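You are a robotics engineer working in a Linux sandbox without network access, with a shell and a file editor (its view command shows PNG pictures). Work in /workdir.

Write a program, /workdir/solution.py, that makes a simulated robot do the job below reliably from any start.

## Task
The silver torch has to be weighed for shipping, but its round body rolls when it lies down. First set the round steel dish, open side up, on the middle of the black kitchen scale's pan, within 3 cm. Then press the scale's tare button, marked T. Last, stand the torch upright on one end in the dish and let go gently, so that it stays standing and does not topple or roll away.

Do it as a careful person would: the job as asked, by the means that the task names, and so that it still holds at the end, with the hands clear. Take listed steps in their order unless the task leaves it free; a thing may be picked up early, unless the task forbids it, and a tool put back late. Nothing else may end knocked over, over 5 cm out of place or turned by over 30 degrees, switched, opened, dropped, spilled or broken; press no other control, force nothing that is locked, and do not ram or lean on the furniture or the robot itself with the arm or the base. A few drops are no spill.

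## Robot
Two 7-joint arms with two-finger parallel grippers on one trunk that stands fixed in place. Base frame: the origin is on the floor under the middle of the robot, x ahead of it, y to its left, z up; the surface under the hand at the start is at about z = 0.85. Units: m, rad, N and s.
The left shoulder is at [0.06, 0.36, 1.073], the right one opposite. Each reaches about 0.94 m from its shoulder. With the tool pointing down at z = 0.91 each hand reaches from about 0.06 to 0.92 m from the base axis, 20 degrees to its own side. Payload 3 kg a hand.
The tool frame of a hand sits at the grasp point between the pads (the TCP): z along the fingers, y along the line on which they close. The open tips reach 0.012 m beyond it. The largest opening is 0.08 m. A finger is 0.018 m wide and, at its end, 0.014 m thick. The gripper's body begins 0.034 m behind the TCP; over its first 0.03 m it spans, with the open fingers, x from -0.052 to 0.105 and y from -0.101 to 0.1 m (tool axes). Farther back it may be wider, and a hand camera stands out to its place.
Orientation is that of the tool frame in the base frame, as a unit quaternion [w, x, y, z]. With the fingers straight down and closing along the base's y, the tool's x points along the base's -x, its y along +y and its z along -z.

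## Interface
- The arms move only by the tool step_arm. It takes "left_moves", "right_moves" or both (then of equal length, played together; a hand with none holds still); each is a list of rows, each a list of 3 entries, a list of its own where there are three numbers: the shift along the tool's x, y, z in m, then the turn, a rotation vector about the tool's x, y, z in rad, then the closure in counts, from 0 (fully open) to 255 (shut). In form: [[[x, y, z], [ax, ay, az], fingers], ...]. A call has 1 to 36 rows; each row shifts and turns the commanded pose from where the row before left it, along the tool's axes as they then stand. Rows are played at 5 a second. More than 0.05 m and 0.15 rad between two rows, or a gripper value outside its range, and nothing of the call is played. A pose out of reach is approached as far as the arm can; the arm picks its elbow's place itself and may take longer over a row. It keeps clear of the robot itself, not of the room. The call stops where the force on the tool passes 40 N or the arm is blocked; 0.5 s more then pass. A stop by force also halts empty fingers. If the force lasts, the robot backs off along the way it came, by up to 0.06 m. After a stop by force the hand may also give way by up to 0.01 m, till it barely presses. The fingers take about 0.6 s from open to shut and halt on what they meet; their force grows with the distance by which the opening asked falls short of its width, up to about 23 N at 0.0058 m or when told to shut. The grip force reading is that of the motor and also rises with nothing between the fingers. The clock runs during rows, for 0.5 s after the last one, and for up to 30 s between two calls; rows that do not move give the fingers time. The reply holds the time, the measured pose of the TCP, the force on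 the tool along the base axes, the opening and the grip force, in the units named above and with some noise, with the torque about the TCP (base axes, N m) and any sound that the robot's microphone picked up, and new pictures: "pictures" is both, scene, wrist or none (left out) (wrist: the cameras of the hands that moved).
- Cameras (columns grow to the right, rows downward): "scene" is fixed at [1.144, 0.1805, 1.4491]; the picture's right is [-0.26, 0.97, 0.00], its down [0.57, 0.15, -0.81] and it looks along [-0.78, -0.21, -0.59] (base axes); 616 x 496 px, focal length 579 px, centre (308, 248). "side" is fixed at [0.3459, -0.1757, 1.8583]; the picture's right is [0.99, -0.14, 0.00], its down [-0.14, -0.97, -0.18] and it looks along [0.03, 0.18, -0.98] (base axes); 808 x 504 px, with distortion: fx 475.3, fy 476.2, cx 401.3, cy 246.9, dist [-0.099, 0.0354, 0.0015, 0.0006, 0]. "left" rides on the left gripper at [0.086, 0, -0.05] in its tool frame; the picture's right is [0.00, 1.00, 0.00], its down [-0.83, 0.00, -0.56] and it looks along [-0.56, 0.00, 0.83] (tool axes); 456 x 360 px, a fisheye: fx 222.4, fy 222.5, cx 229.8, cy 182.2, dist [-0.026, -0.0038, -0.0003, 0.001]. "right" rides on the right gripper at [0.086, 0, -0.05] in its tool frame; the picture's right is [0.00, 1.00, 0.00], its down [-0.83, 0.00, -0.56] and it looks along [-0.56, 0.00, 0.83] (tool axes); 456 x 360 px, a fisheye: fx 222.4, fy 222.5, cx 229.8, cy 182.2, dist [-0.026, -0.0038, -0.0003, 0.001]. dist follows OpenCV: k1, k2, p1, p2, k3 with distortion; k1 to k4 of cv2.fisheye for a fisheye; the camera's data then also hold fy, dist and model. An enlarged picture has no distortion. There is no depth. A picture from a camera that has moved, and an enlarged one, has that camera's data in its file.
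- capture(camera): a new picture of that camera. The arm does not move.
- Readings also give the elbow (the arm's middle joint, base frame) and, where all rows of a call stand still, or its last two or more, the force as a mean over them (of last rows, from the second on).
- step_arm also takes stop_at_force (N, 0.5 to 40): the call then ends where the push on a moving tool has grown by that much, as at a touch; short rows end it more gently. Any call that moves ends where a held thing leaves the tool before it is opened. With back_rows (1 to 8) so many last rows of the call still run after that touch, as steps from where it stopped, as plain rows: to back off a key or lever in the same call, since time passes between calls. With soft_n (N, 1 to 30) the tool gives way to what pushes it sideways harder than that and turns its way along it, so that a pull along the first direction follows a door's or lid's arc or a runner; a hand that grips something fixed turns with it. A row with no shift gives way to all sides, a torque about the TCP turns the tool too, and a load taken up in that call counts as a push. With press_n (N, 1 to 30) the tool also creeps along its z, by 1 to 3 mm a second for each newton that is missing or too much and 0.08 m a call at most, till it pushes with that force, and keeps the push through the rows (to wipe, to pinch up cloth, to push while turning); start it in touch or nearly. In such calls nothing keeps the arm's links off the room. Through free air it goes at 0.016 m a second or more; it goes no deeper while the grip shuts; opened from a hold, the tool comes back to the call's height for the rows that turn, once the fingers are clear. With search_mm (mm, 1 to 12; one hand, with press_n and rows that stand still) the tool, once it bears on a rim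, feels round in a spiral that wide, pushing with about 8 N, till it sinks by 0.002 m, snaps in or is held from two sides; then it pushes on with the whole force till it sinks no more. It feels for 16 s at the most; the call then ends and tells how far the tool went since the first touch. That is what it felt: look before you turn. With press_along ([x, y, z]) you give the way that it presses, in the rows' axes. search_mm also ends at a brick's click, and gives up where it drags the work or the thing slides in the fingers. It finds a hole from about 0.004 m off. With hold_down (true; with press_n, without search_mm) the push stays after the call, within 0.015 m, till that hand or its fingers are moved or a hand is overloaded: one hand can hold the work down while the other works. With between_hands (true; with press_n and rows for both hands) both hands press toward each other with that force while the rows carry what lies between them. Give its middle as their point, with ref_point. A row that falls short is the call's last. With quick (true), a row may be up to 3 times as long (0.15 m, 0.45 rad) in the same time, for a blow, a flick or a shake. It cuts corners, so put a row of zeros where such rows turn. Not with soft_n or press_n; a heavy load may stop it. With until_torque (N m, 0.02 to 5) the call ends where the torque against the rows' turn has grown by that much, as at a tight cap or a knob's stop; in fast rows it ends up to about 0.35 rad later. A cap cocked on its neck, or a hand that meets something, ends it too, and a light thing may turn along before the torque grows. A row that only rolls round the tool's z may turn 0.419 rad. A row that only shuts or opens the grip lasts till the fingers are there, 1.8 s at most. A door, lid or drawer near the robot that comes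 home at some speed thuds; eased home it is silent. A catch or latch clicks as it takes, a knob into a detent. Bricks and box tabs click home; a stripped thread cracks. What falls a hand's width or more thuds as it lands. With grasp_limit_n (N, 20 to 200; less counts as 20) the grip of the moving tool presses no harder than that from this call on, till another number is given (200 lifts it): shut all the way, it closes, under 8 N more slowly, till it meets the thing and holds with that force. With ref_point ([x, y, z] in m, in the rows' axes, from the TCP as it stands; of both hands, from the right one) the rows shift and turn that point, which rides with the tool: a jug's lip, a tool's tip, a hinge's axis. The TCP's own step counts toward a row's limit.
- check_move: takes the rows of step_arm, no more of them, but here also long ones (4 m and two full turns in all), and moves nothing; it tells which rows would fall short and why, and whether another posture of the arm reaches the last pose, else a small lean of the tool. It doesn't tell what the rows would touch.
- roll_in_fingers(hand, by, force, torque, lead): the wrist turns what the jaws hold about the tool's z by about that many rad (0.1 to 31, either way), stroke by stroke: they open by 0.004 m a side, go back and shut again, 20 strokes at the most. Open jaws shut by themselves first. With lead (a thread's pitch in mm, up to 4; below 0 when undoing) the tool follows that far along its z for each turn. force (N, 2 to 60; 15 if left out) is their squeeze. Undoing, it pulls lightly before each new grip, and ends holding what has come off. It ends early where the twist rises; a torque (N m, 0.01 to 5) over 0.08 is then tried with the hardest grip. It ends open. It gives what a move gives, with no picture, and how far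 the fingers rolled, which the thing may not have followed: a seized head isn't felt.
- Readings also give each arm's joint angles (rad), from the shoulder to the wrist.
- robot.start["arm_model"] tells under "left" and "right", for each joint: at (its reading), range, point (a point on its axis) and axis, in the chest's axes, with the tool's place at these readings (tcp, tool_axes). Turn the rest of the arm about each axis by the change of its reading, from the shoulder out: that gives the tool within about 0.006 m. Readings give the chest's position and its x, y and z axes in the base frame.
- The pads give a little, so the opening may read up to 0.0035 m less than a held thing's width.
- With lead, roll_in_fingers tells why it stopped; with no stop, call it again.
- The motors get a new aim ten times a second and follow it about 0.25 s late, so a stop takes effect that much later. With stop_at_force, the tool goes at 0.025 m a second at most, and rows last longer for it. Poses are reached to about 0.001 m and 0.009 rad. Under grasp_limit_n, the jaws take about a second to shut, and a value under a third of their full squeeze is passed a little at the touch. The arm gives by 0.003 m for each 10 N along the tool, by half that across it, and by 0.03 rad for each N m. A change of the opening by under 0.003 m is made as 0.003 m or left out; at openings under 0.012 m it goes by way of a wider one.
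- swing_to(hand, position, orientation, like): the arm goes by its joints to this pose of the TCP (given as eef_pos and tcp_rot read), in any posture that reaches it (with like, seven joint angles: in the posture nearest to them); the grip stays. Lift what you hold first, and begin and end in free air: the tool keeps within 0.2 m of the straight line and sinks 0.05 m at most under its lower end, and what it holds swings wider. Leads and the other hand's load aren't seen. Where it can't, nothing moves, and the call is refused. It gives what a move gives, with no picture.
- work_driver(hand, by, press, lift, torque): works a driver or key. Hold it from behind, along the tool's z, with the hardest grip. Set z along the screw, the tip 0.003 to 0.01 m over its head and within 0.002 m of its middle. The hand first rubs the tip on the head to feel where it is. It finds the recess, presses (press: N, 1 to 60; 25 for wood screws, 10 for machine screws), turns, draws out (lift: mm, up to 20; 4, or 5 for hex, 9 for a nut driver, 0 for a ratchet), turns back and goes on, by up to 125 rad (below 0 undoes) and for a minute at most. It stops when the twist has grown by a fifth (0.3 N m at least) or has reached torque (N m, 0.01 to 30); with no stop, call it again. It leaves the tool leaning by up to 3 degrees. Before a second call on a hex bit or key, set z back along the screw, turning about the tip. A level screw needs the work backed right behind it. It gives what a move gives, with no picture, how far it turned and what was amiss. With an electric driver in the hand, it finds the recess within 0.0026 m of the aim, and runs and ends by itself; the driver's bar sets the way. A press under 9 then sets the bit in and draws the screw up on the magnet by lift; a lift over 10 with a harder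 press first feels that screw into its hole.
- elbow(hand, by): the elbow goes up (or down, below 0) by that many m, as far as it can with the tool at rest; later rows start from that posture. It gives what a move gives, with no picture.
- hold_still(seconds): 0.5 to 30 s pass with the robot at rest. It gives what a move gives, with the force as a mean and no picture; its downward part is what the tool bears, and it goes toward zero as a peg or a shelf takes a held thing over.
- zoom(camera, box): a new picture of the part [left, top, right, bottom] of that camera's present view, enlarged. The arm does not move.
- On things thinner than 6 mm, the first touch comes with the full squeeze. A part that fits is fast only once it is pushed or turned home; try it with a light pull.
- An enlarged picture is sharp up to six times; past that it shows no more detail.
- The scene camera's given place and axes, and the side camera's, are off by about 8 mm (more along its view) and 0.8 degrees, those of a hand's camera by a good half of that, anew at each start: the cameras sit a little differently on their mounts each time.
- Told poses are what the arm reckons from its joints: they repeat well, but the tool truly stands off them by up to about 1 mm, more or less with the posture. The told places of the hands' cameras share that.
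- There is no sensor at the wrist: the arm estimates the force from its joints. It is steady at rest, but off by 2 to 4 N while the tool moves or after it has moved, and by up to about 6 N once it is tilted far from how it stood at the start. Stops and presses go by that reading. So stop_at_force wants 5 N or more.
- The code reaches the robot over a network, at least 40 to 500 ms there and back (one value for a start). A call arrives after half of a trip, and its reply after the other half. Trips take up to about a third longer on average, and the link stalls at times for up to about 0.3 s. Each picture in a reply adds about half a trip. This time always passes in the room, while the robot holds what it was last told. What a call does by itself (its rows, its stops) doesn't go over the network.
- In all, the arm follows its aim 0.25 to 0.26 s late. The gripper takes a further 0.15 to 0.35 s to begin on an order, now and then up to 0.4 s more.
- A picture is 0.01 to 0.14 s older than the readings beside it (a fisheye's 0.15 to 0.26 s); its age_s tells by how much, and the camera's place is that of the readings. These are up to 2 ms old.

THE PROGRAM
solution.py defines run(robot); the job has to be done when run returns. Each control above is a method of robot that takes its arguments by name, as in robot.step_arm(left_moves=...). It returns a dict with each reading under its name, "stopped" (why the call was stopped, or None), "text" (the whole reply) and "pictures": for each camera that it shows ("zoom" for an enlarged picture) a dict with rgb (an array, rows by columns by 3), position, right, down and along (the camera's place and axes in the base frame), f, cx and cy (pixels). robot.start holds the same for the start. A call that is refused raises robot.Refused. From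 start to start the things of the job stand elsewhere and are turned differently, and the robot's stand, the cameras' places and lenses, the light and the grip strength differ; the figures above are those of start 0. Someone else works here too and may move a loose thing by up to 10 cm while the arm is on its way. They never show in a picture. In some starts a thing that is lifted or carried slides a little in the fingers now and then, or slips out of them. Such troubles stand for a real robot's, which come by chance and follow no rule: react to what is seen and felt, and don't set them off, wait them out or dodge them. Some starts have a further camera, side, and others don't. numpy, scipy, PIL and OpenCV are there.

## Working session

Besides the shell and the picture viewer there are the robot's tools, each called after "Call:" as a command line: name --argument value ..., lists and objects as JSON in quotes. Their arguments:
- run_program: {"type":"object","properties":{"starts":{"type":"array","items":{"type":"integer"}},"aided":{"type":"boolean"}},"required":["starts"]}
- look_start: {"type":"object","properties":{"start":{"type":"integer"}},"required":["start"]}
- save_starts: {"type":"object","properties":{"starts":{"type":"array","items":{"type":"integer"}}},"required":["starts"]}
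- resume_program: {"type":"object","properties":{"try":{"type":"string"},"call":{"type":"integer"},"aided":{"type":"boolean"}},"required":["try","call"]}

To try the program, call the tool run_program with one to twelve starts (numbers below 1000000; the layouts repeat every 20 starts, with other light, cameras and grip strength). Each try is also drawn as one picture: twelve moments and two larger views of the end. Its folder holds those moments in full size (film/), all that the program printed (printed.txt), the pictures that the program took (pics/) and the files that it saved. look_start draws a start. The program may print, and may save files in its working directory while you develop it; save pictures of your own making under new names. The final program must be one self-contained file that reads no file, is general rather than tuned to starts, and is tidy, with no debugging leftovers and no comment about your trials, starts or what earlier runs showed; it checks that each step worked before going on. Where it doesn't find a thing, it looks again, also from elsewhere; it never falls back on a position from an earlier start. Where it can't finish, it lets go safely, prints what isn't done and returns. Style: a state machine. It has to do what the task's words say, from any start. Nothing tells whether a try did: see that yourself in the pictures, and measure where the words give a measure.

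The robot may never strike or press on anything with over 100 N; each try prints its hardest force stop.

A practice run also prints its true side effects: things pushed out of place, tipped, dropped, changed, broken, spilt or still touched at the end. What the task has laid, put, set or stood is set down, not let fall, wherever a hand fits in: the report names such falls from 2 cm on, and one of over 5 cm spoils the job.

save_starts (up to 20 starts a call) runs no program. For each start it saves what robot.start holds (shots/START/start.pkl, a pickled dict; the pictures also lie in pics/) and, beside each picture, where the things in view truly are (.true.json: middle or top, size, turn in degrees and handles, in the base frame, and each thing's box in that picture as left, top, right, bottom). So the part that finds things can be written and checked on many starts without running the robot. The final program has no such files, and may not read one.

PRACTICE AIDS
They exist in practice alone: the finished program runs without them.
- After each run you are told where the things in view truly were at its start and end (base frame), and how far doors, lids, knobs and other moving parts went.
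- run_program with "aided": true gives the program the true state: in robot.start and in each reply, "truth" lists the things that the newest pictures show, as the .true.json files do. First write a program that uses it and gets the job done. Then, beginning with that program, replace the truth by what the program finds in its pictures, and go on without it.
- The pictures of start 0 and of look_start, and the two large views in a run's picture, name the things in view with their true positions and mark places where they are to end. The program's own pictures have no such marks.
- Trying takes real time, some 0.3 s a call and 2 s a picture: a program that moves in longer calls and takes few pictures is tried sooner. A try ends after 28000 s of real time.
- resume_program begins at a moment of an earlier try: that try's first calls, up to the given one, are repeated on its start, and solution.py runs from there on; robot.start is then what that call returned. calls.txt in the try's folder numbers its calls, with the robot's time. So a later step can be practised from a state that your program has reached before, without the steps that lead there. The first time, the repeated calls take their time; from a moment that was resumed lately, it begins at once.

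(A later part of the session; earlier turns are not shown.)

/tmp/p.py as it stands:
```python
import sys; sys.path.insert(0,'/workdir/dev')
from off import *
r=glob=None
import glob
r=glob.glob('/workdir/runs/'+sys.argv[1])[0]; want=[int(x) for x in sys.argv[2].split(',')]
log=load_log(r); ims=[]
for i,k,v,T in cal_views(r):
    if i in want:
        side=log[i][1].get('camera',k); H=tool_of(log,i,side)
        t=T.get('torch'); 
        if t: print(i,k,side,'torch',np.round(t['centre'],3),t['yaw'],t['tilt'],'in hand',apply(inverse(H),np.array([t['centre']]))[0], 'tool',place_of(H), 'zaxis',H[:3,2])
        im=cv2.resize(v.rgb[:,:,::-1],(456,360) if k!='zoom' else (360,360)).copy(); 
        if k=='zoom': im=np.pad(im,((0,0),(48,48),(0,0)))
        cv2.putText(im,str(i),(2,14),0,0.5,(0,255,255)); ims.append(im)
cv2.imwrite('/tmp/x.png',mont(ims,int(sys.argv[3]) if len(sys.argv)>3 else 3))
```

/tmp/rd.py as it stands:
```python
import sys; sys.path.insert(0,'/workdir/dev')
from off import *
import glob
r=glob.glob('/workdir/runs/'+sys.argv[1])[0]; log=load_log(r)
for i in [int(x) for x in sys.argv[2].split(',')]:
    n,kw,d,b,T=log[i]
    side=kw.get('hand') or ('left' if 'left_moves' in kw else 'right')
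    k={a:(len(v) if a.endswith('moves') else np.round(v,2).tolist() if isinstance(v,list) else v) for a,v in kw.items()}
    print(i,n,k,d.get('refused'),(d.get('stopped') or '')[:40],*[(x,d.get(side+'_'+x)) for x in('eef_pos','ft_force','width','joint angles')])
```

Call:
run_program --starts '[2517,2904,3000,3101,3202,3303,3405,3506,3607,3708]'

```text
start 2517: the program ran to its end; ended at 259 s after 134 calls; force stops 0; side effects: none; picture: runs/024_start2517/film.png
truly, at the start (base frame, m): steel parts dish middle [0.363, 0.098, 0.871], turned -90.0 degrees; kitchen scale pan top [0.628, 0.081, 0.868], turned -87.0 degrees; kitchen scale tare button middle [0.527, 0.02, 0.869], slid to -0.0 (shut 0.0, open 0.002); torch middle [0.341, -0.342, 0.872], turned -113.0 degrees; parts dish top [0.363, 0.098, 0.864], turned -90.0 degrees; pencil middle [0.773, -0.167, 0.927], turned -90.0 degrees; ink pad middle [0.59, -0.19, 0.858], turned -94.0 degrees; pencil middle [0.787, -0.167, 0.927], turned -90.0 degrees; lid middle [0.54, -0.51, 1.06], turned -70.0 degrees; pen middle [0.59, 0.22, 0.855], turned -10.0 degrees; index card middle [0.53, -0.37, 0.851], turned -85.0 degrees; pen pot middle [0.78, -0.15, 0.899], turned -90.0 degrees; rubber stamp middle [0.53, -0.09, 0.889], turned -82.0 degrees; grey laptop right key middle [0.625, 0.373, 0.873], slid to -0.0 (shut 0.0, open 0.002); grey laptop end key middle [0.643, 0.373, 0.873], slid to -0.0 (shut 0.0, open 0.002); grey laptop pgdn key middle [0.66, 0.373, 0.873], slid to -0.0 (shut 0.0, open 0.002)
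truly, at the end (base frame, m): steel parts dish middle [0.627, 0.081, 0.889], turned -95.0 degrees; kitchen scale pan top [0.628, 0.081, 0.868], turned -87.0 degrees; kitchen scale tare button middle [0.527, 0.02, 0.869], slid to -0.0 (shut 0.0, open 0.002); torch middle [0.619, 0.08, 0.964], turned 21.0 degrees; parts dish top [0.627, 0.081, 0.882], turned -95.0 degrees; lid middle [0.54, -0.51, 1.06], turned -70.0 degrees; rubber stamp middle [0.53, -0.09, 0.889], turned -82.0 degrees; ink pad middle [0.59, -0.19, 0.858], turned -94.0 degrees; index card middle [0.53, -0.37, 0.851], turned -85.0 degrees; pen middle [0.59, 0.22, 0.855], turned -10.0 degrees; water bottle middle [0.54, -0.51, 0.956], turned -70.0 degrees; demo flyer middle [0.385, 0.47, 0.85], its own corners [[0.301, 0.373, 0.85], [0.448, 0.358, 0.85], [0.47, 0.567, 0.85], [0.322, 0.582, 0.85]], 100% lying open; grey laptop right key middle [0.625, 0.373, 0.873], slid to -0.0 (shut 0.0, open 0.002); grey laptop down key middle [0.625, 0.391, 0.873], slid to -0.0 (shut 0.0, open 0.002); grey laptop end key middle [0.643, 0.373, 0.873], slid to -0.0 (shut 0.0, open 0.002); grey laptop up key middle [0.624, 0.409, 0.873], slid to -0.0 (shut 0.0, open 0.002)
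truly, parts that move: kitchen scale tare button slides from 0 (shut) to 2 (open) mm: -0 at the start, -0 to 1.5 on the way, -0 at the end; grey laptop right key slides from 0 (shut) to 2 (open) mm: -0 at the start, -0 to -0 on the way, -0 at the end; grey laptop end key slides from 0 (shut) to 2 (open) mm: -0 at the start, -0 to -0 on the way, -0 at the end; grey laptop pgdn key slides from 0 (shut) to 2 (open) mm: -0 at the start, -0 to -0 on the way, -0 at the end; grey laptop down key slides from 0 (shut) to 2 (open) mm: -0 at the start, -0 to -0 on the way, -0 at the end; grey laptop up key slides from 0 (shut) to 2 (open) mm: -0 at the start, -0 to -0 on the way, -0 at the end; grey laptop space key slides from 0 (shut) to 2 (open) mm: -0 at the start, -0 to -0 on the way, -0 at the end; grey laptop alt key slides from 0 (shut) to 2 (open) mm: -0 at the start, -0 to -0 on the way, -0 at the end
Setback in carry: the load has slipped out of the fingers
Setback in carry: the load has slipped out of the fingers
Done: the dish is on the pan, the scale is tared and the torch stands in the dish.

start 2904: the program ran to its end; ended at 203 s after 112 calls; force stops 0; side effects: none; picture: runs/024_start2904/film.png
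truly, at the start (base frame, m): steel parts dish middle [0.457, 0.1, 0.871], turned -131.0 degrees; kitchen scale pan top [0.728, 0.181, 0.868], turned -87.0 degrees; kitchen scale tare button middle [0.627, 0.12, 0.869], slid to -0.0 (shut 0.0, open 0.002); torch middle [0.483, -0.161, 0.872], turned -2.0 degrees; parts dish top [0.457, 0.1, 0.864], turned -131.0 degrees; pen middle [0.69, 0.32, 0.855], turned -10.0 degrees; lid middle [0.64, -0.41, 1.06], turned -70.0 degrees; kitchen scale middle [0.71, 0.18, 0.859], turned -87.0 degrees; index card middle [0.63, -0.27, 0.851], turned -85.0 degrees; ink pad middle [0.69, -0.09, 0.858], turned -94.0 degrees; rubber stamp middle [0.63, 0.01, 0.889], turned -82.0 degrees; grey laptop right key middle [0.725, 0.473, 0.873], slid to -0.0 (shut 0.0, open 0.002); water bottle middle [0.64, -0.41, 0.956], turned -70.0 degrees; grey laptop end key middle [0.743, 0.473, 0.873], slid to -0.0 (shut 0.0, open 0.002); grey laptop down key middle [0.725, 0.491, 0.873], slid to -0.0 (shut 0.0, open 0.002); grey laptop pgdn key middle [0.76, 0.473, 0.873], slid to -0.0 (shut 0.0, open 0.002)
truly, at the end (base frame, m): steel parts dish middle [0.73, 0.181, 0.889], turned -106.0 degrees; kitchen scale pan top [0.728, 0.181, 0.868], turned -87.0 degrees; kitchen scale tare button middle [0.627, 0.12, 0.869], slid to -0.0 (shut 0.0, open 0.002); torch middle [0.725, 0.184, 0.964], turned -3.0 degrees; parts dish top [0.73, 0.181, 0.882], turned -106.0 degrees; lid middle [0.64, -0.41, 1.06], turned -70.0 degrees; water bottle middle [0.64, -0.41, 0.956], turned -70.0 degrees; index card middle [0.63, -0.27, 0.851], turned -85.0 degrees; pen middle [0.69, 0.32, 0.855], turned -10.0 degrees; kitchen scale middle [0.71, 0.18, 0.859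], turned -87.0 degrees; rubber stamp middle [0.63, 0.01, 0.889], turned -82.0 degrees; ink pad middle [0.69, -0.09, 0.858], turned -94.0 degrees
truly, parts that move: kitchen scale tare button slides from 0 (shut) to 2 (open) mm: -0 at the start, -0 to 1.5 on the way, -0 at the end; grey laptop right key slides from 0 (shut) to 2 (open) mm: -0 at the start, -0 to -0 on the way, -0 at the end; grey laptop end key slides from 0 (shut) to 2 (open) mm: -0 at the start, -0 to -0 on the way, -0 at the end; grey laptop down key slides from 0 (shut) to 2 (open) mm: -0 at the start, -0 to -0 on the way, -0 at the end; grey laptop pgdn key slides from 0 (shut) to 2 (open) mm: -0 at the start, -0 to -0 on the way, -0 at the end; grey laptop shift key slides from 0 (shut) to 2 (open) mm: -0 at the start, -0 to -0 on the way, -0 at the end; grey laptop enter key slides from 0 (shut) to 2 (open) mm: -0 at the start, -0 to -0 on the way, -0 at the end; grey laptop backslash key slides from 0 (shut) to 2 (open) mm: -0 at the start, -0 to -0 on the way, -0 at the end
Setback in carry: the load has slipped out of the fingers
Done: the dish is on the pan, the scale is tared and the torch stands in the dish.

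start 3000: the program ran to its end; ended at 181 s after 91 calls; force stops 0; side effects: none; picture: runs/024_start3000/film.png
truly, at the start (base frame, m): steel parts dish middle [0.385, 0.198, 0.871], turned 73.0 degrees; kitchen scale pan top [0.678, 0.181, 0.868], turned -87.0 degrees; kitchen scale tare button middle [0.577, 0.12, 0.869], slid to -0.0 (shut 0.0, open 0.002); torch middle [0.412, -0.292, 0.872], turned 64.0 degrees; parts dish top [0.385, 0.198, 0.864], turned 73.0 degrees; lid middle [0.59, -0.41, 1.06], turned -70.0 degrees; ink pad middle [0.64, -0.09, 0.858], turned -94.0 degrees; index card middle [0.58, -0.27, 0.851], turned -85.0 degrees; rubber stamp middle [0.58, 0.01, 0.889], turned -82.0 degrees; water bottle middle [0.59, -0.41, 0.956], turned -70.0 degrees; pen middle [0.64, 0.32, 0.855], turned -10.0 degrees; grey laptop right key middle [0.675, 0.473, 0.873], slid to -0.0 (shut 0.0, open 0.002); demo flyer middle [0.435, 0.57, 0.85], its own corners [[0.351, 0.473, 0.85], [0.498, 0.458, 0.85], [0.52, 0.667, 0.85], [0.373, 0.682, 0.85]], 100% lying open; grey laptop down key middle [0.675, 0.491, 0.873], slid to -0.0 (shut 0.0, open 0.002); grey laptop end key middle [0.693, 0.473, 0.873], slid to -0.0 (shut 0.0, open 0.002); pencil middle [0.823, -0.067, 0.927], turned -90.0 degrees
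truly, at the end (base frame, m): steel parts dish middle [0.671, 0.175, 0.889], turned 38.0 degrees; kitchen scale pan top [0.678, 0.181, 0.868], turned -87.0 degrees; kitchen scale tare button middle [0.577, 0.12, 0.869], slid to -0.0 (shut 0.0, open 0.002); torch middle [0.655, 0.177, 0.964], turned -4.0 degrees; parts dish top [0.671, 0.175, 0.882], turned 38.0 degrees; lid middle [0.59, -0.41, 1.06], turned -70.0 degrees; water bottle middle [0.59, -0.41, 0.956], turned -70.0 degrees; index card middle [0.58, -0.27, 0.851], turned -85.0 degrees; pen middle [0.64, 0.32, 0.855], turned -10.0 degrees; kitchen scale middle [0.66, 0.18, 0.859], turned -87.0 degrees; ink pad middle [0.64, -0.09, 0.858], turned -94.0 degrees; rubber stamp middle [0.58, 0.01, 0.889], turned -82.0 degrees
truly, parts that move: kitchen scale tare button slides from 0 (shut) to 2 (open) mm: -0 at the start, -0 to 1.5 on the way, -0 at the end; grey laptop right key slides from 0 (shut) to 2 (open) mm: -0 at the start, -0 to -0 on the way, -0 at the end; grey laptop down key slides from 0 (shut) to 2 (open) mm: -0 at the start, -0 to -0 on the way, -0 at the end; grey laptop end key slides from 0 (shut) to 2 (open) mm: -0 at the start, -0 to -0 on the way, -0 at the end; right cupboard left door turns from 0 (shut) to 100 (open) degrees: 0 at the start, 0 to 0 on the way, 0 at the end; grey laptop pgdn key slides from 0 (shut) to 2 (open) mm: -0 at the start, -0 to -0 on the way, -0 at the end; right cupboard right door turns from 0 (shut) to 100 (open) degrees: 0 at the start, 0 to 0 on the way, 0 at the end; grey laptop pgup key slides from 0 (shut) to 2 (open) mm: -0 at the start, -0 to -0 on the way, -0 at the end
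Done: the dish is on the pan, the scale is tared and the torch stands in the dish.

start 3101: the program ran to its end; ended at 178 s after 109 calls; force stops 0; side effects: none; picture: runs/024_start3101/film.png
truly, at the start (base frame, m): steel parts dish middle [0.408, 0.068, 0.871], turned 135.0 degrees; kitchen scale pan top [0.678, 0.181, 0.868], turned -87.0 degrees; kitchen scale tare button middle [0.577, 0.12, 0.869], slid to -0.0 (shut 0.0, open 0.002); torch middle [0.411, -0.248, 0.872], turned -174.0 degrees; parts dish top [0.408, 0.068, 0.864], turned 135.0 degrees; lid middle [0.59, -0.41, 1.06], turned -70.0 degrees; index card middle [0.58, -0.27, 0.851], turned -85.0 degrees; water bottle middle [0.59, -0.41, 0.956], turned -70.0 degrees; ink pad middle [0.64, -0.09, 0.858], turned -94.0 degrees; rubber stamp middle [0.58, 0.01, 0.889], turned -82.0 degrees; pen middle [0.64, 0.32, 0.855], turned -10.0 degrees; kitchen scale middle [0.66, 0.18, 0.859], turned -87.0 degrees; pencil middle [0.823, -0.067, 0.927], turned -90.0 degrees; pencil middle [0.837, -0.067, 0.927], turned -90.0 degrees; pen pot middle [0.83, -0.05, 0.899], turned -90.0 degrees; leaflet tray middle [0.85, -0.3, 0.882], turned -92.0 degrees
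truly, at the end (base frame, m): steel parts dish middle [0.681, 0.191, 0.889], turned 90.0 degrees; kitchen scale pan top [0.678, 0.181, 0.868], turned -87.0 degrees; kitchen scale tare button middle [0.577, 0.12, 0.869], slid to -0.0 (shut 0.0, open 0.002); torch middle [0.672, 0.189, 0.964], turned -9.0 degrees; parts dish top [0.681, 0.191, 0.882], turned 90.0 degrees; lid middle [0.59, -0.41, 1.06], turned -70.0 degrees; water bottle middle [0.59, -0.41, 0.956], turned -70.0 degrees; index card middle [0.58, -0.27, 0.851], turned -85.0 degrees; pen middle [0.64, 0.32, 0.855], turned -10.0 degrees; kitchen scale middle [0.66, 0.18, 0.859], turned -87.0 degrees; ink pad middle [0.64, -0.09, 0.858], turned -94.0 degrees; rubber stamp middle [0.58, 0.01, 0.889], turned -82.0 degrees
truly, parts that move: kitchen scale tare button slides from 0 (shut) to 2 (open) mm: -0 at the start, -0 to 1.5 on the way, -0 at the end; grey laptop right key slides from 0 (shut) to 2 (open) mm: -0 at the start, -0 to -0 on the way, -0 at the end; grey laptop end key slides from 0 (shut) to 2 (open) mm: -0 at the start, -0 to -0 on the way, -0 at the end; grey laptop down key slides from 0 (shut) to 2 (open) mm: -0 at the start, -0 to -0 on the way, -0 at the end; grey laptop pgdn key slides from 0 (shut) to 2 (open) mm: -0 at the start, -0 to -0 on the way, -0 at the end; grey laptop up key slides from 0 (shut) to 2 (open) mm: -0 at the start, -0 to -0 on the way, -0 at the end; grey laptop pgup key slides from 0 (shut) to 2 (open) mm: -0 at the start, -0 to -0 on the way, -0 at the end; grey laptop home key slides from 0 (shut) to 2 (open) mm: -0 at the start, -0 to -0 on the way, -0 at the end
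Setback in take: stopped in row 9 (left hand): the force on the tool changed by as much as was asked; the commanded pose now lies on the row's line, as far along as the tool got
Done: the dish is on the pan, the scale is tared and the torch stands in the dish.

start 3202: the program ran to its end; ended at 154 s after 91 calls; force stops 0; side effects: none; picture: runs/024_start3202/film.png
truly, at the start (base frame, m): steel parts dish middle [0.442, 0.217, 0.871], turned 60.0 degrees; kitchen scale pan top [0.728, 0.131, 0.868], turned -87.0 degrees; kitchen scale tare button middle [0.627, 0.07, 0.869], slid to -0.0 (shut 0.0, open 0.002); torch middle [0.461, -0.023, 0.872], turned 176.0 degrees; parts dish top [0.442, 0.217, 0.864], turned 60.0 degrees; rubber stamp middle [0.63, -0.04, 0.889], turned -82.0 degrees; demo flyer middle [0.485, 0.52, 0.85], its own corners [[0.401, 0.423, 0.85], [0.548, 0.408, 0.85], [0.57, 0.617, 0.85], [0.423, 0.632, 0.85]], 100% lying open; ink pad middle [0.69, -0.14, 0.858], turned -94.0 degrees; grey laptop right key middle [0.725, 0.423, 0.873], slid to -0.0 (shut 0.0, open 0.002); grey laptop down key middle [0.725, 0.441, 0.873], slid to -0.0 (shut 0.0, open 0.002); grey laptop up key middle [0.724, 0.459, 0.873], slid to -0.0 (shut 0.0, open 0.002); grey laptop left key middle [0.724, 0.476, 0.873], slid to -0.0 (shut 0.0, open 0.002); grey laptop ctrl key middle [0.724, 0.494, 0.873], slid to -0.0 (shut 0.0, open 0.002); grey laptop end key middle [0.743, 0.423, 0.873], slid to -0.0 (shut 0.0, open 0.002); pen middle [0.69, 0.27, 0.855], turned -10.0 degrees; grey laptop shift key middle [0.742, 0.457, 0.873], slid to -0.0 (shut 0.0, open 0.002)
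truly, at the end (base frame, m): steel parts dish middle [0.731, 0.128, 0.889], turned 80.0 degrees; kitchen scale pan top [0.728, 0.131, 0.868], turned -87.0 degrees; kitchen scale tare button middle [0.627, 0.07, 0.869], slid to -0.0 (shut 0.0, open 0.002); torch middle [0.728, 0.125, 0.964], turned -21.0 degrees; parts dish top [0.731, 0.128, 0.882], turned 80.0 degrees; lid middle [0.64, -0.46, 1.06], turned -70.0 degrees; water bottle middle [0.64, -0.46, 0.956], turned -70.0 degrees; index card middle [0.63, -0.32, 0.851], turned -85.0 degrees; pen middle [0.69, 0.27, 0.855], turned -10.0 degrees; demo flyer middle [0.485, 0.52, 0.85], its own corners [[0.401, 0.423, 0.85], [0.548, 0.408, 0.85], [0.57, 0.617, 0.85], [0.423, 0.632, 0.85]], 100% lying open; rubber stamp middle [0.63, -0.04, 0.889], turned -82.0 degrees; ink pad middle [0.69, -0.14, 0.858], turned -94.0 degrees
truly, parts that move: kitchen scale tare button slides from 0 (shut) to 2 (open) mm: -0 at the start, -0 to 1.5 on the way, -0 at the end; grey laptop right key slides from 0 (shut) to 2 (open) mm: -0 at the start, -0 to -0 on the way, -0 at the end; grey laptop down key slides from 0 (shut) to 2 (open) mm: -0 at the start, -0 to -0 on the way, -0 at the end; grey laptop up key slides from 0 (shut) to 2 (open) mm: -0 at the start, -0 to -0 on the way, -0 at the end; grey laptop left key slides from 0 (shut) to 2 (open) mm: -0 at the start, -0 to -0 on the way, -0 at the end; grey laptop ctrl key slides from 0 (shut) to 2 (open) mm: -0 at the start, -0 to -0 on the way, -0 at the end; grey laptop end key slides from 0 (shut) to 2 (open) mm: -0 at the start, -0 to -0 on the way, -0 at the end; grey laptop shift key slides from 0 (shut) to 2 (open) mm: -0 at the start, -0 to -0 on the way, -0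 at the end
Done: the dish is on the pan, the scale is tared and the torch stands in the dish.

start 3303: the program ran to its end; ended at 247 s after 131 calls; force stops 0; side effects: none; picture: runs/024_start3303/film.png
truly, at the start (base frame, m): steel parts dish middle [0.4, 0.069, 0.871], turned -140.0 degrees; kitchen scale pan top [0.678, 0.131, 0.868], turned -87.0 degrees; kitchen scale tare button middle [0.577, 0.07, 0.869], slid to -0.0 (shut 0.0, open 0.002); torch middle [0.445, -0.109, 0.872], turned 173.0 degrees; parts dish top [0.4, 0.069, 0.864], turned -140.0 degrees; lid middle [0.59, -0.46, 1.06], turned -70.0 degrees; ink pad middle [0.64, -0.14, 0.858], turned -94.0 degrees; index card middle [0.58, -0.32, 0.851], turned -85.0 degrees; water bottle middle [0.59, -0.46, 0.956], turned -70.0 degrees; pen middle [0.64, 0.27, 0.855], turned -10.0 degrees; rubber stamp middle [0.58, -0.04, 0.889], turned -82.0 degrees; grey laptop right key middle [0.675, 0.423, 0.873], slid to -0.0 (shut 0.0, open 0.002); pencil middle [0.823, -0.117, 0.927], turned -90.0 degrees; grey laptop down key middle [0.675, 0.441, 0.873], slid to -0.0 (shut 0.0, open 0.002); grey laptop end key middle [0.693, 0.423, 0.873], slid to -0.0 (shut 0.0, open 0.002); grey laptop up key middle [0.674, 0.459, 0.873], slid to -0.0 (shut 0.0, open 0.002)
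truly, at the end (base frame, m): steel parts dish middle [0.677, 0.125, 0.889], turned -138.0 degrees; kitchen scale pan top [0.678, 0.131, 0.868], turned -87.0 degrees; kitchen scale tare button middle [0.577, 0.07, 0.869], slid to -0.0 (shut 0.0, open 0.002); torch middle [0.664, 0.124, 0.964], turned -27.0 degrees; parts dish top [0.677, 0.125, 0.882], turned -138.0 degrees; lid middle [0.59, -0.46, 1.06], turned -70.0 degrees; water bottle middle [0.59, -0.46, 0.956], turned -70.0 degrees; index card middle [0.58, -0.32, 0.851], turned -85.0 degrees; pen middle [0.64, 0.27, 0.855], turned -10.0 degrees; ink pad middle [0.64, -0.14, 0.858], turned -94.0 degrees; rubber stamp middle [0.58, -0.04, 0.889], turned -82.0 degrees; demo flyer middle [0.435, 0.52, 0.85], its own corners [[0.351, 0.423, 0.85], [0.498, 0.408, 0.85], [0.52, 0.617, 0.85], [0.373, 0.632, 0.85]], 100% lying open; kitchen scale middle [0.66, 0.13, 0.859], turned -87.0 degrees; grey laptop right key middle [0.675, 0.423, 0.873], slid to -0.0 (shut 0.0, open 0.002); grey laptop down key middle [0.675, 0.441, 0.873], slid to -0.0 (shut 0.0, open 0.002)
truly, parts that move: kitchen scale tare button slides from 0 (shut) to 2 (open) mm: -0 at the start, -0 to 1.5 on the way, -0 at the end; grey laptop right key slides from 0 (shut) to 2 (open) mm: -0 at the start, -0 to -0 on the way, -0 at the end; grey laptop down key slides from 0 (shut) to 2 (open) mm: -0 at the start, -0 to -0 on the way, -0 at the end; grey laptop end key slides from 0 (shut) to 2 (open) mm: -0 at the start, -0 to -0 on the way, -0 at the end; grey laptop up key slides from 0 (shut) to 2 (open) mm: -0 at the start, -0 to -0 on the way, -0 at the end; grey laptop pgdn key slides from 0 (shut) to 2 (open) mm: -0 at the start, -0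 to -0 on the way, -0 at the end; grey laptop pgup key slides from 0 (shut) to 2 (open) mm: -0 at the start, -0 to -0 on the way, -0 at the end; grey laptop shift key slides from 0 (shut) to 2 (open) mm: -0 at the start, -0 to -0 on the way, -0 at the end
The dish is not where it was seen before.
The dish is not where it was seen before.
Done: the dish is on the pan, the scale is tared and the torch stands in the dish.

start 3405: the program ran to its end; ended at 182 s after 87 calls; force stops 0; side effects: none; picture: runs/024_start3405/film.png
truly, at the start (base frame, m): steel parts dish middle [0.418, 0.325, 0.871], turned -55.0 degrees; kitchen scale pan top [0.678, 0.181, 0.868], turned -87.0 degrees; kitchen scale tare button middle [0.577, 0.121, 0.869], slid to -0.0 (shut 0.0, open 0.002); torch middle [0.401, -0.07, 0.872], turned -22.0 degrees; parts dish top [0.418, 0.325, 0.864], turned -55.0 degrees; demo flyer middle [0.435, 0.57, 0.85], its own corners [[0.35, 0.473, 0.85], [0.498, 0.458, 0.85], [0.52, 0.667, 0.85], [0.372, 0.682, 0.85]], 100% lying open; rubber stamp middle [0.58, 0.01, 0.889], turned -82.0 degrees; pen middle [0.64, 0.32, 0.855], turned -10.0 degrees; grey laptop right key middle [0.675, 0.473, 0.873], slid to -0.0 (shut 0.0, open 0.002); ink pad middle [0.64, -0.09, 0.858], turned -94.0 degrees; grey laptop down key middle [0.675, 0.491, 0.873], slid to -0.0 (shut 0.0, open 0.002); grey laptop up key middle [0.674, 0.509, 0.873], slid to -0.0 (shut 0.0, open 0.002); grey laptop end key middle [0.692, 0.473, 0.873], slid to -0.0 (shut 0.0, open 0.002); grey laptop left key middle [0.674, 0.527, 0.873], slid to -0.0 (shut 0.0, open 0.002); grey laptop shift key middle [0.692, 0.507, 0.873], slid to -0.0 (shut 0.0,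 open 0.002); grey laptop ctrl key middle [0.674, 0.544, 0.873], slid to -0.0 (shut 0.0, open 0.002)
truly, at the end (base frame, m): steel parts dish middle [0.679, 0.178, 0.889], turned -104.0 degrees; kitchen scale pan top [0.678, 0.181, 0.868], turned -87.0 degrees; kitchen scale tare button middle [0.577, 0.121, 0.869], slid to -0.0 (shut 0.0, open 0.002); torch middle [0.671, 0.171, 0.964], turned 52.0 degrees; parts dish top [0.679, 0.178, 0.882], turned -104.0 degrees; lid middle [0.59, -0.41, 1.06], turned -70.0 degrees; water bottle middle [0.59, -0.41, 0.956], turned -70.0 degrees; index card middle [0.58, -0.27, 0.851], turned -85.0 degrees; pen middle [0.64, 0.32, 0.855], turned -10.0 degrees; kitchen scale middle [0.66, 0.18, 0.859], turned -87.0 degrees; ink pad middle [0.64, -0.09, 0.858], turned -94.0 degrees; rubber stamp middle [0.58, 0.01, 0.889], turned -82.0 degrees
truly, parts that move: kitchen scale tare button slides from 0 (shut) to 2 (open) mm: -0 at the start, -0 to 1.5 on the way, -0 at the end; grey laptop right key slides from 0 (shut) to 2 (open) mm: -0 at the start, -0 to -0 on the way, -0 at the end; grey laptop down key slides from 0 (shut) to 2 (open) mm: -0 at the start, -0 to -0 on the way, -0 at the end; grey laptop up key slides from 0 (shut) to 2 (open) mm: -0 at the start, -0 to -0 on the way, -0 at the end; grey laptop end key slides from 0 (shut) to 2 (open) mm: -0 at the start, -0 to -0 on the way, -0 at the end; grey laptop left key slides from 0 (shut) to 2 (open) mm: -0 at the start, -0 to -0 on the way, -0 at the end; grey laptop shift key slides from 0 (shut) to 2 (open) mm: -0 at the start, -0 to -0 on the way, -0 at the end; grey laptop ctrl key slides from 0 (shut) to 2 (open) mm: -0 at the start, -0 to -0 on the way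, -0 at the end
Done: the dish is on the pan, the scale is tared and the torch stands in the dish.

start 3506: the program ran to its end; ended at 364 s after 263 calls; force stops 0; side effects: scale was pushed out of place; picture: runs/024_start3506/film.png
truly, at the start (base frame, m): steel parts dish middle [0.434, 0.144, 0.871], turned -105.0 degrees; kitchen scale pan top [0.728, 0.131, 0.868], turned -87.0 degrees; kitchen scale tare button middle [0.627, 0.071, 0.869], slid to -0.0 (shut 0.0, open 0.002); torch middle [0.48, -0.302, 0.872], turned 135.0 degrees; parts dish top [0.434, 0.144, 0.864], turned -105.0 degrees; lid middle [0.64, -0.46, 1.06], turned -70.0 degrees; ink pad middle [0.69, -0.14, 0.858], turned -94.0 degrees; rubber stamp middle [0.63, -0.04, 0.889], turned -82.0 degrees; index card middle [0.63, -0.32, 0.851], turned -85.0 degrees; water bottle middle [0.64, -0.46, 0.956], turned -70.0 degrees; pen middle [0.69, 0.27, 0.855], turned -10.0 degrees; demo flyer middle [0.485, 0.52, 0.85], its own corners [[0.4, 0.423, 0.85], [0.548, 0.408, 0.85], [0.57, 0.617, 0.85], [0.422, 0.632, 0.85]], 100% lying open; kitchen scale middle [0.71, 0.13, 0.859], turned -87.0 degrees; grey laptop right key middle [0.725, 0.423, 0.873], slid to -0.0 (shut 0.0, open 0.002); pencil middle [0.873, -0.117, 0.927], turned -90.0 degrees; grey laptop down key middle [0.725, 0.441, 0.873], slid to -0.0 (shut 0.0, open 0.002)
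truly, at the end (base frame, m): steel parts dish middle [0.833, 0.06, 0.889], turned -164.0 degrees; kitchen scale pan top [0.836, 0.062, 0.868], turned -122.0 degrees; kitchen scale tare button middle [0.719, 0.069, 0.869], slid to -0.0 (shut 0.0, open 0.002); torch middle [0.829, 0.066, 0.964], turned 30.0 degrees; parts dish top [0.833, 0.06, 0.882], turned -164.0 degrees; lid middle [0.64, -0.46, 1.06], turned -70.0 degrees; demo flyer middle [0.485, 0.52, 0.85], its own corners [[0.4, 0.423, 0.85], [0.548, 0.408, 0.85], [0.57, 0.617, 0.85], [0.422, 0.632, 0.85]], 100% lying open; water bottle middle [0.64, -0.46, 0.956], turned -70.0 degrees; index card middle [0.63, -0.32, 0.851], turned -85.0 degrees
truly, parts that move: kitchen scale tare button slides from 0 (shut) to 2 (open) mm: -0 at the start, -0 to 1.5 on the way, -0 at the end; grey laptop right key slides from 0 (shut) to 2 (open) mm: -0 at the start, -0 to -0 on the way, -0 at the end; grey laptop down key slides from 0 (shut) to 2 (open) mm: -0 at the start, -0 to -0 on the way, -0 at the end; right cupboard left door turns from 0 (shut) to 100 (open) degrees: 0 at the start, 0 to 0 on the way, 0 at the end; grey laptop end key slides from 0 (shut) to 2 (open) mm: -0 at the start, -0 to -0 on the way, -0 at the end; grey laptop pgdn key slides from 0 (shut) to 2 (open) mm: -0 at the start, -0 to -0 on the way, -0 at the end; grey laptop pgup key slides from 0 (shut) to 2 (open) mm: -0 at the start, -0 to -0 on the way, -0 at the end; grey laptop home key slides from 0 (shut) to 2 (open) mm: -0 at the start, -0 to -0 on the way, -0 at the end
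Setback in take: stopped in row 11 (right hand): the force on the tool changed by as much as was asked; the commanded pose now lies on the row's line, as far along as the tool got
Setback in carry: it cannot be seen how the dish lies in the fingers
Setback in close_in: the dish was not found
Setback in survey: the dish was not found
Setback in carry: the load has slipped out of the fingers
Setback in survey: the dish was not found
Setback in approach: the left hand fell short of its goal
Done: the dish is on the pan, the scale is tared and the torch stands in the dish.

start 3607: the program ran to its end; ended at 251 s after 134 calls; force stops 0; side effects: none; picture: runs/024_start3607/film.png
truly, at the start (base frame, m): steel parts dish middle [0.359, 0.132, 0.871], turned 89.0 degrees; kitchen scale pan top [0.628, 0.131, 0.868], turned -87.0 degrees; kitchen scale tare button middle [0.527, 0.071, 0.869], slid to -0.0 (shut 0.0, open 0.002); torch middle [0.342, -0.072, 0.872], turned -79.0 degrees; parts dish top [0.359, 0.132, 0.864], turned 89.0 degrees; rubber stamp middle [0.53, -0.04, 0.889], turned -82.0 degrees; ink pad middle [0.59, -0.14, 0.858], turned -94.0 degrees; pencil middle [0.773, -0.117, 0.927], turned -90.0 degrees; pencil middle [0.787, -0.117, 0.927], turned -90.0 degrees; pen pot middle [0.78, -0.1, 0.899], turned -90.0 degrees; index card middle [0.53, -0.32, 0.851], turned -85.0 degrees; grey laptop right key middle [0.625, 0.423, 0.873], slid to -0.0 (shut 0.0, open 0.002); grey laptop down key middle [0.625, 0.441, 0.873], slid to -0.0 (shut 0.0, open 0.002); grey laptop end key middle [0.642, 0.423, 0.873], slid to -0.0 (shut 0.0, open 0.002); grey laptop up key middle [0.624, 0.459, 0.873], slid to -0.0 (shut 0.0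, open 0.002); grey laptop shift key middle [0.642, 0.457, 0.873], slid to -0.0 (shut 0.0, open 0.002)
truly, at the end (base frame, m): steel parts dish middle [0.628, 0.13, 0.889], turned 62.0 degrees; kitchen scale pan top [0.628, 0.131, 0.868], turned -87.0 degrees; kitchen scale tare button middle [0.527, 0.071, 0.869], slid to -0.0 (shut 0.0, open 0.002); torch middle [0.623, 0.123, 0.964], turned 46.0 degrees; parts dish top [0.628, 0.13, 0.882], turned 62.0 degrees; lid middle [0.54, -0.46, 1.06], turned -70.0 degrees; water bottle middle [0.54, -0.46, 0.956], turned -70.0 degrees; index card middle [0.53, -0.32, 0.851], turned -85.0 degrees; pen middle [0.59, 0.27, 0.855], turned -10.0 degrees; ink pad middle [0.59, -0.14, 0.858], turned -94.0 degrees; rubber stamp middle [0.53, -0.04, 0.889], turned -82.0 degrees; kitchen scale middle [0.61, 0.13, 0.859], turned -87.0 degrees; grey laptop right key middle [0.625, 0.423, 0.873], slid to -0.0 (shut 0.0, open 0.002); grey laptop down key middle [0.625, 0.441, 0.873], slid to -0.0 (shut 0.0, open 0.002); demo flyer middle [0.385, 0.52, 0.85], its own corners [[0.3, 0.423, 0.85], [0.448, 0.408, 0.85], [0.47, 0.617, 0.85], [0.322, 0.632, 0.85]], 100% lying open; grey laptop end key middle [0.642, 0.423, 0.873], slid to -0.0 (shut 0.0, open 0.002)
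truly, parts that move: kitchen scale tare button slides from 0 (shut) to 2 (open) mm: -0 at the start, -0 to 1.5 on the way, -0 at the end; grey laptop right key slides from 0 (shut) to 2 (open) mm: -0 at the start, -0 to -0 on the way, -0 at the end; grey laptop down key slides from 0 (shut) to 2 (open) mm: -0 at the start, -0 to -0 on the way, -0 at the end; grey laptop end key slides from 0 (shut) to 2 (open) mm: -0 at the start, -0 to -0 on the way, -0 at the end; grey laptop up key slides from 0 (shut) to 2 (open) mm: -0 at the start, -0 to -0 on the way, -0 at the end; grey laptop shift key slides from 0 (shut) to 2 (open) mm: -0 at the start, -0 to -0 on the way, -0 at the end; grey laptop left key slides from 0 (shut) to 2 (open) mm: -0 at the start, -0 to -0 on the way, -0 at the end; grey laptop ctrl key slides from 0 (shut) to 2 (open) mm: -0 at the start, -0 to -0 on the way, -0 at the end
Setback in survey: the torch was not found
Setback in survey: the torch was not found
Done: the dish is on the pan, the scale is tared and the torch stands in the dish.

start 3708: the program ran to its end; ended at 193 s after 88 calls; force stops 0; side effects: none; picture: runs/024_start3708/film.png
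truly, at the start (base frame, m): steel parts dish middle [0.485, 0.277, 0.871], turned 96.0 degrees; kitchen scale pan top [0.728, 0.131, 0.868], turned -87.0 degrees; kitchen scale tare button middle [0.627, 0.07, 0.869], slid to -0.0 (shut 0.0, open 0.002); torch middle [0.464, 0.007, 0.872], turned -160.0 degrees; parts dish top [0.485, 0.277, 0.864], turned 96.0 degrees; rubber stamp middle [0.63, -0.04, 0.889], turned -82.0 degrees; ink pad middle [0.69, -0.14, 0.858], turned -94.0 degrees; grey laptop right key middle [0.725, 0.423, 0.873], slid to -0.0 (shut 0.0, open 0.002); grey laptop down key middle [0.725, 0.441, 0.873], slid to -0.0 (shut 0.0, open 0.002); pencil middle [0.873, -0.117, 0.927], turned -90.0 degrees; kitchen scale middle [0.71, 0.13, 0.859], turned -87.0 degrees; grey laptop up key middle [0.724, 0.459, 0.873], slid to -0.0 (shut 0.0, open 0.002); demo flyer middle [0.485, 0.52, 0.85], its own corners [[0.401, 0.423, 0.85], [0.548, 0.408, 0.85], [0.57, 0.617, 0.85], [0.423, 0.632, 0.85]], 100% lying open; grey laptop end key middle [0.743, 0.423, 0.873], slid to -0.0 (shut 0.0, open 0.002); grey laptop left key middle [0.724, 0.476, 0.873], slid to -0.0 (shut 0.0, open 0.002); pen middle [0.69, 0.27, 0.855], turned -10.0 degrees
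truly, at the end (base frame, m): steel parts dish middle [0.736, 0.127, 0.889], turned 46.0 degrees; kitchen scale pan top [0.728, 0.131, 0.868], turned -87.0 degrees; kitchen scale tare button middle [0.627, 0.07, 0.869], slid to -0.0 (shut 0.0, open 0.002); torch middle [0.738, 0.121, 0.964], turned 44.0 degrees; parts dish top [0.736, 0.127, 0.882], turned 46.0 degrees; water bottle middle [0.64, -0.46, 0.956], turned -70.0 degrees; index card middle [0.63, -0.32, 0.851], turned -85.0 degrees; pen middle [0.69, 0.27, 0.855], turned -10.0 degrees; rubber stamp middle [0.63, -0.04, 0.889], turned -82.0 degrees; demo flyer middle [0.485, 0.52, 0.85], its own corners [[0.401, 0.423, 0.85], [0.548, 0.408, 0.85], [0.57, 0.617, 0.85], [0.423, 0.632, 0.85]], 100% lying open; ink pad middle [0.69, -0.14, 0.858], turned -94.0 degrees
truly, parts that move: kitchen scale tare button slides from 0 (shut) to 2 (open) mm: -0 at the start, -0 to 1.6 on the way, -0 at the end; grey laptop right key slides from 0 (shut) to 2 (open) mm: -0 at the start, -0 to -0 on the way, -0 at the end; grey laptop down key slides from 0 (shut) to 2 (open) mm: -0 at the start, -0 to -0 on the way, -0 at the end; grey laptop up key slides from 0 (shut) to 2 (open) mm: -0 at the start, -0 to -0 on the way, -0 at the end; grey laptop end key slides from 0 (shut) to 2 (open) mm: -0 at the start, -0 to -0 on the way, -0 at the end; grey laptop left key slides from 0 (shut) to 2 (open) mm: -0 at the start, -0 to -0 on the way, -0 at the end; grey laptop pgdn key slides from 0 (shut) to 2 (open) mm: -0 at the start, -0 to -0 on the way, -0 at the end; grey laptop shift key slides from 0 (shut) to 2 (open) mm: -0 at the start, -0 to -0 on the way, -0 at the end
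Done: the dish is on the pan, the scale is tared and the torch stands in the dish.
```

```bash
cd /workdir; grep -v "^.* loose" runs/024_start3506/detail.txt | sed 's/np.float64//g; s/array//g' | grep -v -- "-- \(choose\|approach\|close_in\|align\|recover\)\|fit torch\|fit dish 0.[0-3]" | cut -c1-150 | head -78
```

```text
[0] -- survey
[6] fit scale 0.87 [0.729 0.135 0.85 ] 0.0
[7] fit dish 0.82 [0.433 0.145 0.85 ] 0.0
[8] plan [(46.1), (46.0)] [ 0.6 -0.   0.1  2.   0.3  1.1  0.3] [ 0.014 -0.065  0.031] [(0.59, 0.28, 0.95, -11), (0.73, 0.14, 0.95, -25), (0.73, 0.14, 
[13] fit dish 0.78 [0.434 0.145 0.85 ] 0.0
[13] recheck dish 0.78 [0.    0.001 0.   ]
[16] fit dish 0.82 [0.436 0.14  0.85 ] 0.0
[16] recheck dish 0.67 [ 0.003 -0.005  0.   ]
[16] -- take
[17] Setback in take: stopped in row 11 (right hand): the force on the tool changed by as much as was asked; the commanded pose now lies on the row's 
[17] -- survey
[26] fit scale 0.87 [0.728 0.136 0.85 ] 0.0
[27] fit dish 0.43 [0.498 0.091 0.85 ] 0.0
[27] recheck dish 0.05 [-0.005  0.014  0.   ]
[28] fit dish 0.43 [0.498 0.092 0.85 ] 0.0
[29] plan [(39.0), (40.7)] [ 0.5 -0.2  0.3  2.1 -0.2  1.2 -0.1] [-0.061 -0.026  0.031] [(0.59, 0.23, 0.91, -5), (0.73, 0.14, 0.91, -19), (0.73, 0.14, 
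[34] fit dish 0.67 [0.507 0.09  0.85 ] 0.0
[34] recheck dish 0.55 [ 0.    -0.001  0.   ]
[37] fit dish 0.56 [0.504 0.091 0.85 ] 0.0
[37] recheck dish 0.57 [-0.003  0.     0.   ]
[37] -- take
[39] -- carry
[41] held 0.28 0.14 [-0.0046  0.0542  0.0698] [-0.02  0.27 -0.01]
[41] Setback in carry: it cannot be seen how the dish lies in the fingers
[44] -- survey
[53] fit scale 0.23 [0.658 0.119 0.85 ] 0.0
[53] recheck scale 0.21 [-0.029 -0.019  0.   ]
[54] fit scale 0.22 [0.659 0.119 0.85 ] 0.0
[54] recheck scale 0.11 [ 0.005 -0.005  0.   ]
[55] fit scale 0.23 [ 0.712 -0.006  0.85 ] 0.0
[56] fit scale 0.77 [0.838 0.062 0.85 ] 0.0
[57] fit dish 0.75 [0.514 0.1   0.85 ] 0.0
[58] plan [(37.4), (35.0)] [ 0.1 -0.1  0.5  2.1  0.3  1.  -2.5] [-0.021 -0.063  0.031] [(0.69, 0.21, 0.97, -17), (0.84, 0.06, 0.97, -42), (0.84, 0.06,
[63] fit dish 0.63 [0.515 0.103 0.85 ] 0.0
[63] recheck dish 0.6 [0.    0.002 0.   ]
[66] fit dish 0.84 [0.516 0.1   0.85 ] 0.0
[66] recheck dish 0.78 [ 0.002 -0.002  0.   ]
[66] -- take
[68] -- carry
[70] held 0.83 0.57 [ 0.0029 -0.0587  0.0555] [-0.   -0.07 -0.01]
[72] held 0.89 0.77 [ 0.0028 -0.0581  0.0527] [-0.01 -0.    0.04]
[72] -- set_down
[74] held 0.92 0.87 [ 0.0034 -0.0577  0.0524] [-0.    0.02  0.05]
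[74] touch -0.0004 0.01
[74] -- release
[75] -- survey
[84] fit scale 0.76 [0.839 0.067 0.85 ] 0.0
[85] recheck dish 0.18 [-0.001  0.004  0.   ]
[95] plan [(92.8), (3660.2)] [-1.  -0.3  0.4  2.2  0.4  1.4 -0.8] [-0.003 -0.066  0.031] [(0.46, 0.16, 0.97, -31), (0.84, 0.07, 0.97, -60), (0.84, 0.0
[100] recheck dish 0.15 [-0.04  -0.007  0.   ]
[101] recheck dish 0.11 [-0.005 -0.006  0.   ]
[101] Setback in close_in: the dish was not found
[101] -- survey
[109] fit scale 0.73 [0.838 0.067 0.85 ] 0.0
[110] fit dish 0.54 [0.834 0.066 0.868] 0.0
[111] plan [(-0.0), (48.4)] [ 0.9  0.8 -0.9  1.   0.6  1.6 -2.8] [-0.104 -0.056  0.033] []
[116] fit scale 0.64 [0.84  0.064 0.85 ] 0.0
[116] recheck scale 0.64 [ 0.002 -0.003  0.   ]
[119] fit scale 0.49 [0.84  0.065 0.85 ] 0.0
[119] recheck scale 0.49 [-0.001  0.001  0.   ]
[120] fit scale 0.41 [0.838 0.063 0.85 ] 0.0
[120] recheck scale 0.4 [-0.002 -0.001  0.   ]
[120] -- press
[122] press 0.8811 True
[122] -- survey
[131] fit scale 0.75 [0.84  0.067 0.85 ] 0.0
[132] recheck dish 0.29 [0.003 0.003 0.   ]
[133] recheck dish 0.22 [ 0.003 -0.     0.   ]
[141] Setback in survey: the dish was not found
[141] -- survey
[147] fit scale 0.73 [0.839 0.068 0.85 ] 0.0
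[148] fit dish 0.52 [0.835 0.067 0.868] 0.0
[150] gap 0.0054 [ 0.49 -0.17  0.85]
[150] plan [(719.1), (24.2)] [-0.2 -0.3  0.2  2.1  0.2  1.4 -2.4] [-0.001  0.     0.015] [(0.55, 0.09, 0.94, -19), (0.55, 0.09, 1.03, -19), (0.84, 0.0
[155] recheck torch 0.56 [ 0.006 -0.002  0.   ]
[158] recheck torch 0.57 [-0.001 -0.     0.   ]
[158] -- take
[160] -- carry
```

View /workdir/runs/024_start3506/film.png

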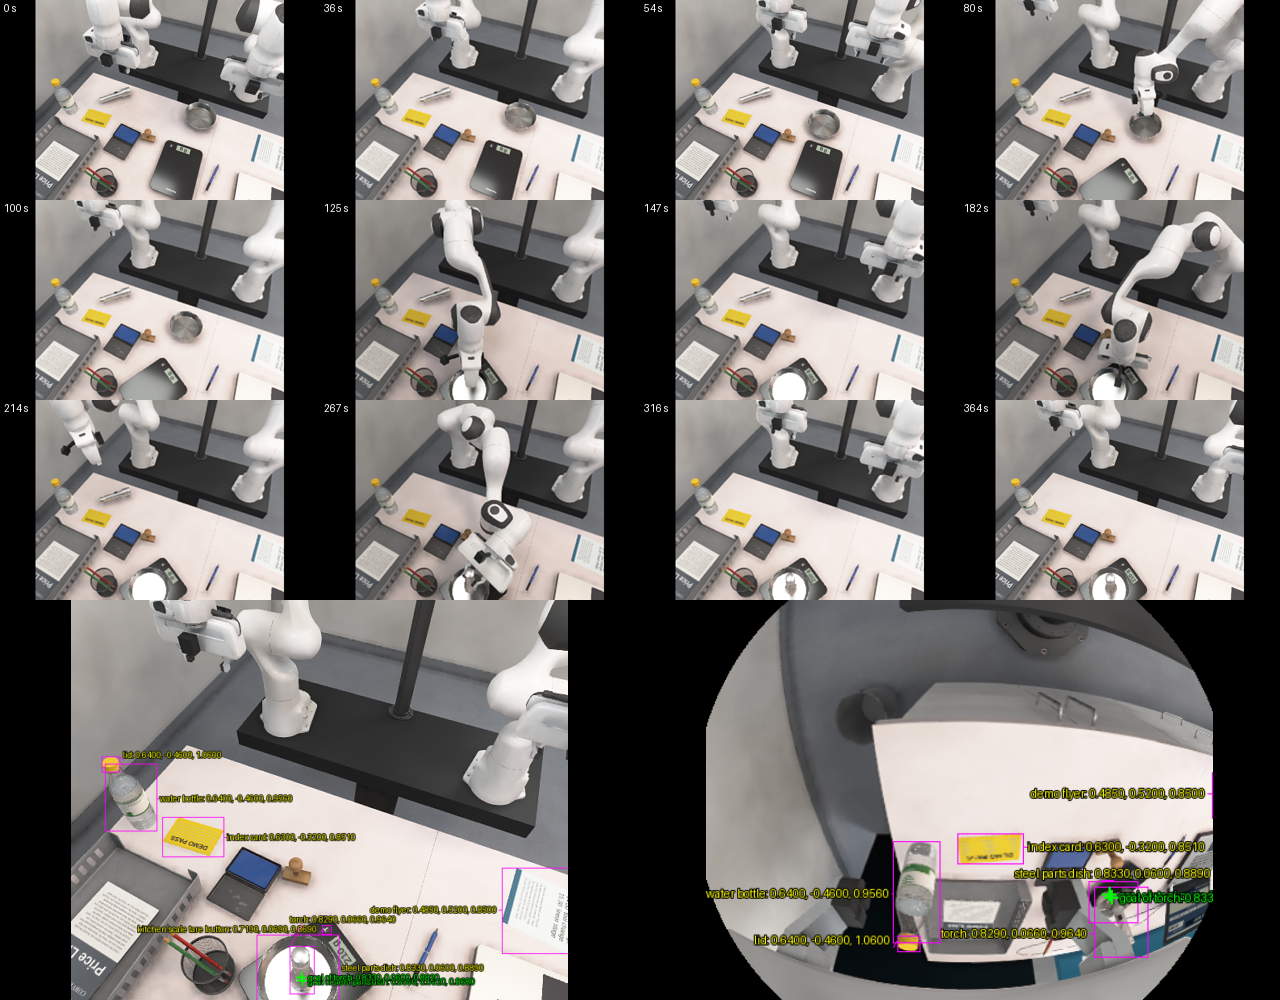

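```bash
cd /tmp; python rd.py 024_start3506 36,38,39,40,42,43,44 | cut -c1-230; python p.py 024_start3506 16,34,37,41,66,70 3
```

```text
36 step_arm {'left_moves': 2} None  ('eef_pos', [0.4391, 0.0472, 0.924]) ('ft_force', [-0.2, -1.9, -0.9]) ('width', 0.04) ('joint angles', [0.433, 0.058, 0.311, 2.442, -0.562, 0.644, 0.195])
38 step_arm {'left_moves': 11, 'stop_at_force': 8} None  ('eef_pos', [0.4482, 0.0562, 0.8812]) ('ft_force', [0.5, 0.0, 0.7]) ('width', 0.04) ('joint angles', [0.422, 0.162, 0.271, 2.445, -0.703, 0.541, 0.279])
39 step_arm {'left_moves': 1} None  ('eef_pos', [0.4481, 0.0562, 0.8814]) ('ft_force', [-0.7, 0.3, 0.9]) ('width', 0.0035) ('joint angles', [0.424, 0.162, 0.269, 2.445, -0.71, 0.543, 0.288])
40 step_arm {'left_moves': 15} None  ('eef_pos', [0.6626, 0.1308, 0.9407]) ('ft_force', [-1.2, 1.2, -0.9]) ('width', 0.0022) ('joint angles', [0.202, 0.349, 0.171, 2.046, -0.386, 0.499, -0.824])
42 step_arm {'left_moves': 15} None  ('eef_pos', [0.4463, 0.058, 0.9024]) ('ft_force', [-2.5, 1.9, 3.1]) ('width', 0.0022) ('joint angles', [0.403, 0.099, 0.297, 2.464, -0.66, 0.567, 0.234])
43 step_arm {'left_moves': 36, 'stop_at_force': 5} None stopped in row 4 (left hand): the force  ('eef_pos', [0.4471, 0.0583, 0.9023]) ('ft_force', [-1.1, 0.6, 1.6]) ('width', 0.0022) ('joint angles', [0.401, 0.101, 0.297, 2.463, 
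44 step_arm {'left_moves': 1} None  ('eef_pos', [0.448, 0.0589, 0.9029]) ('ft_force', [-0.2, -0.6, -1.0]) ('width', 0.0403) ('joint angles', [0.4, 0.099, 0.297, 2.463, -0.656, 0.567, 0.225])
```

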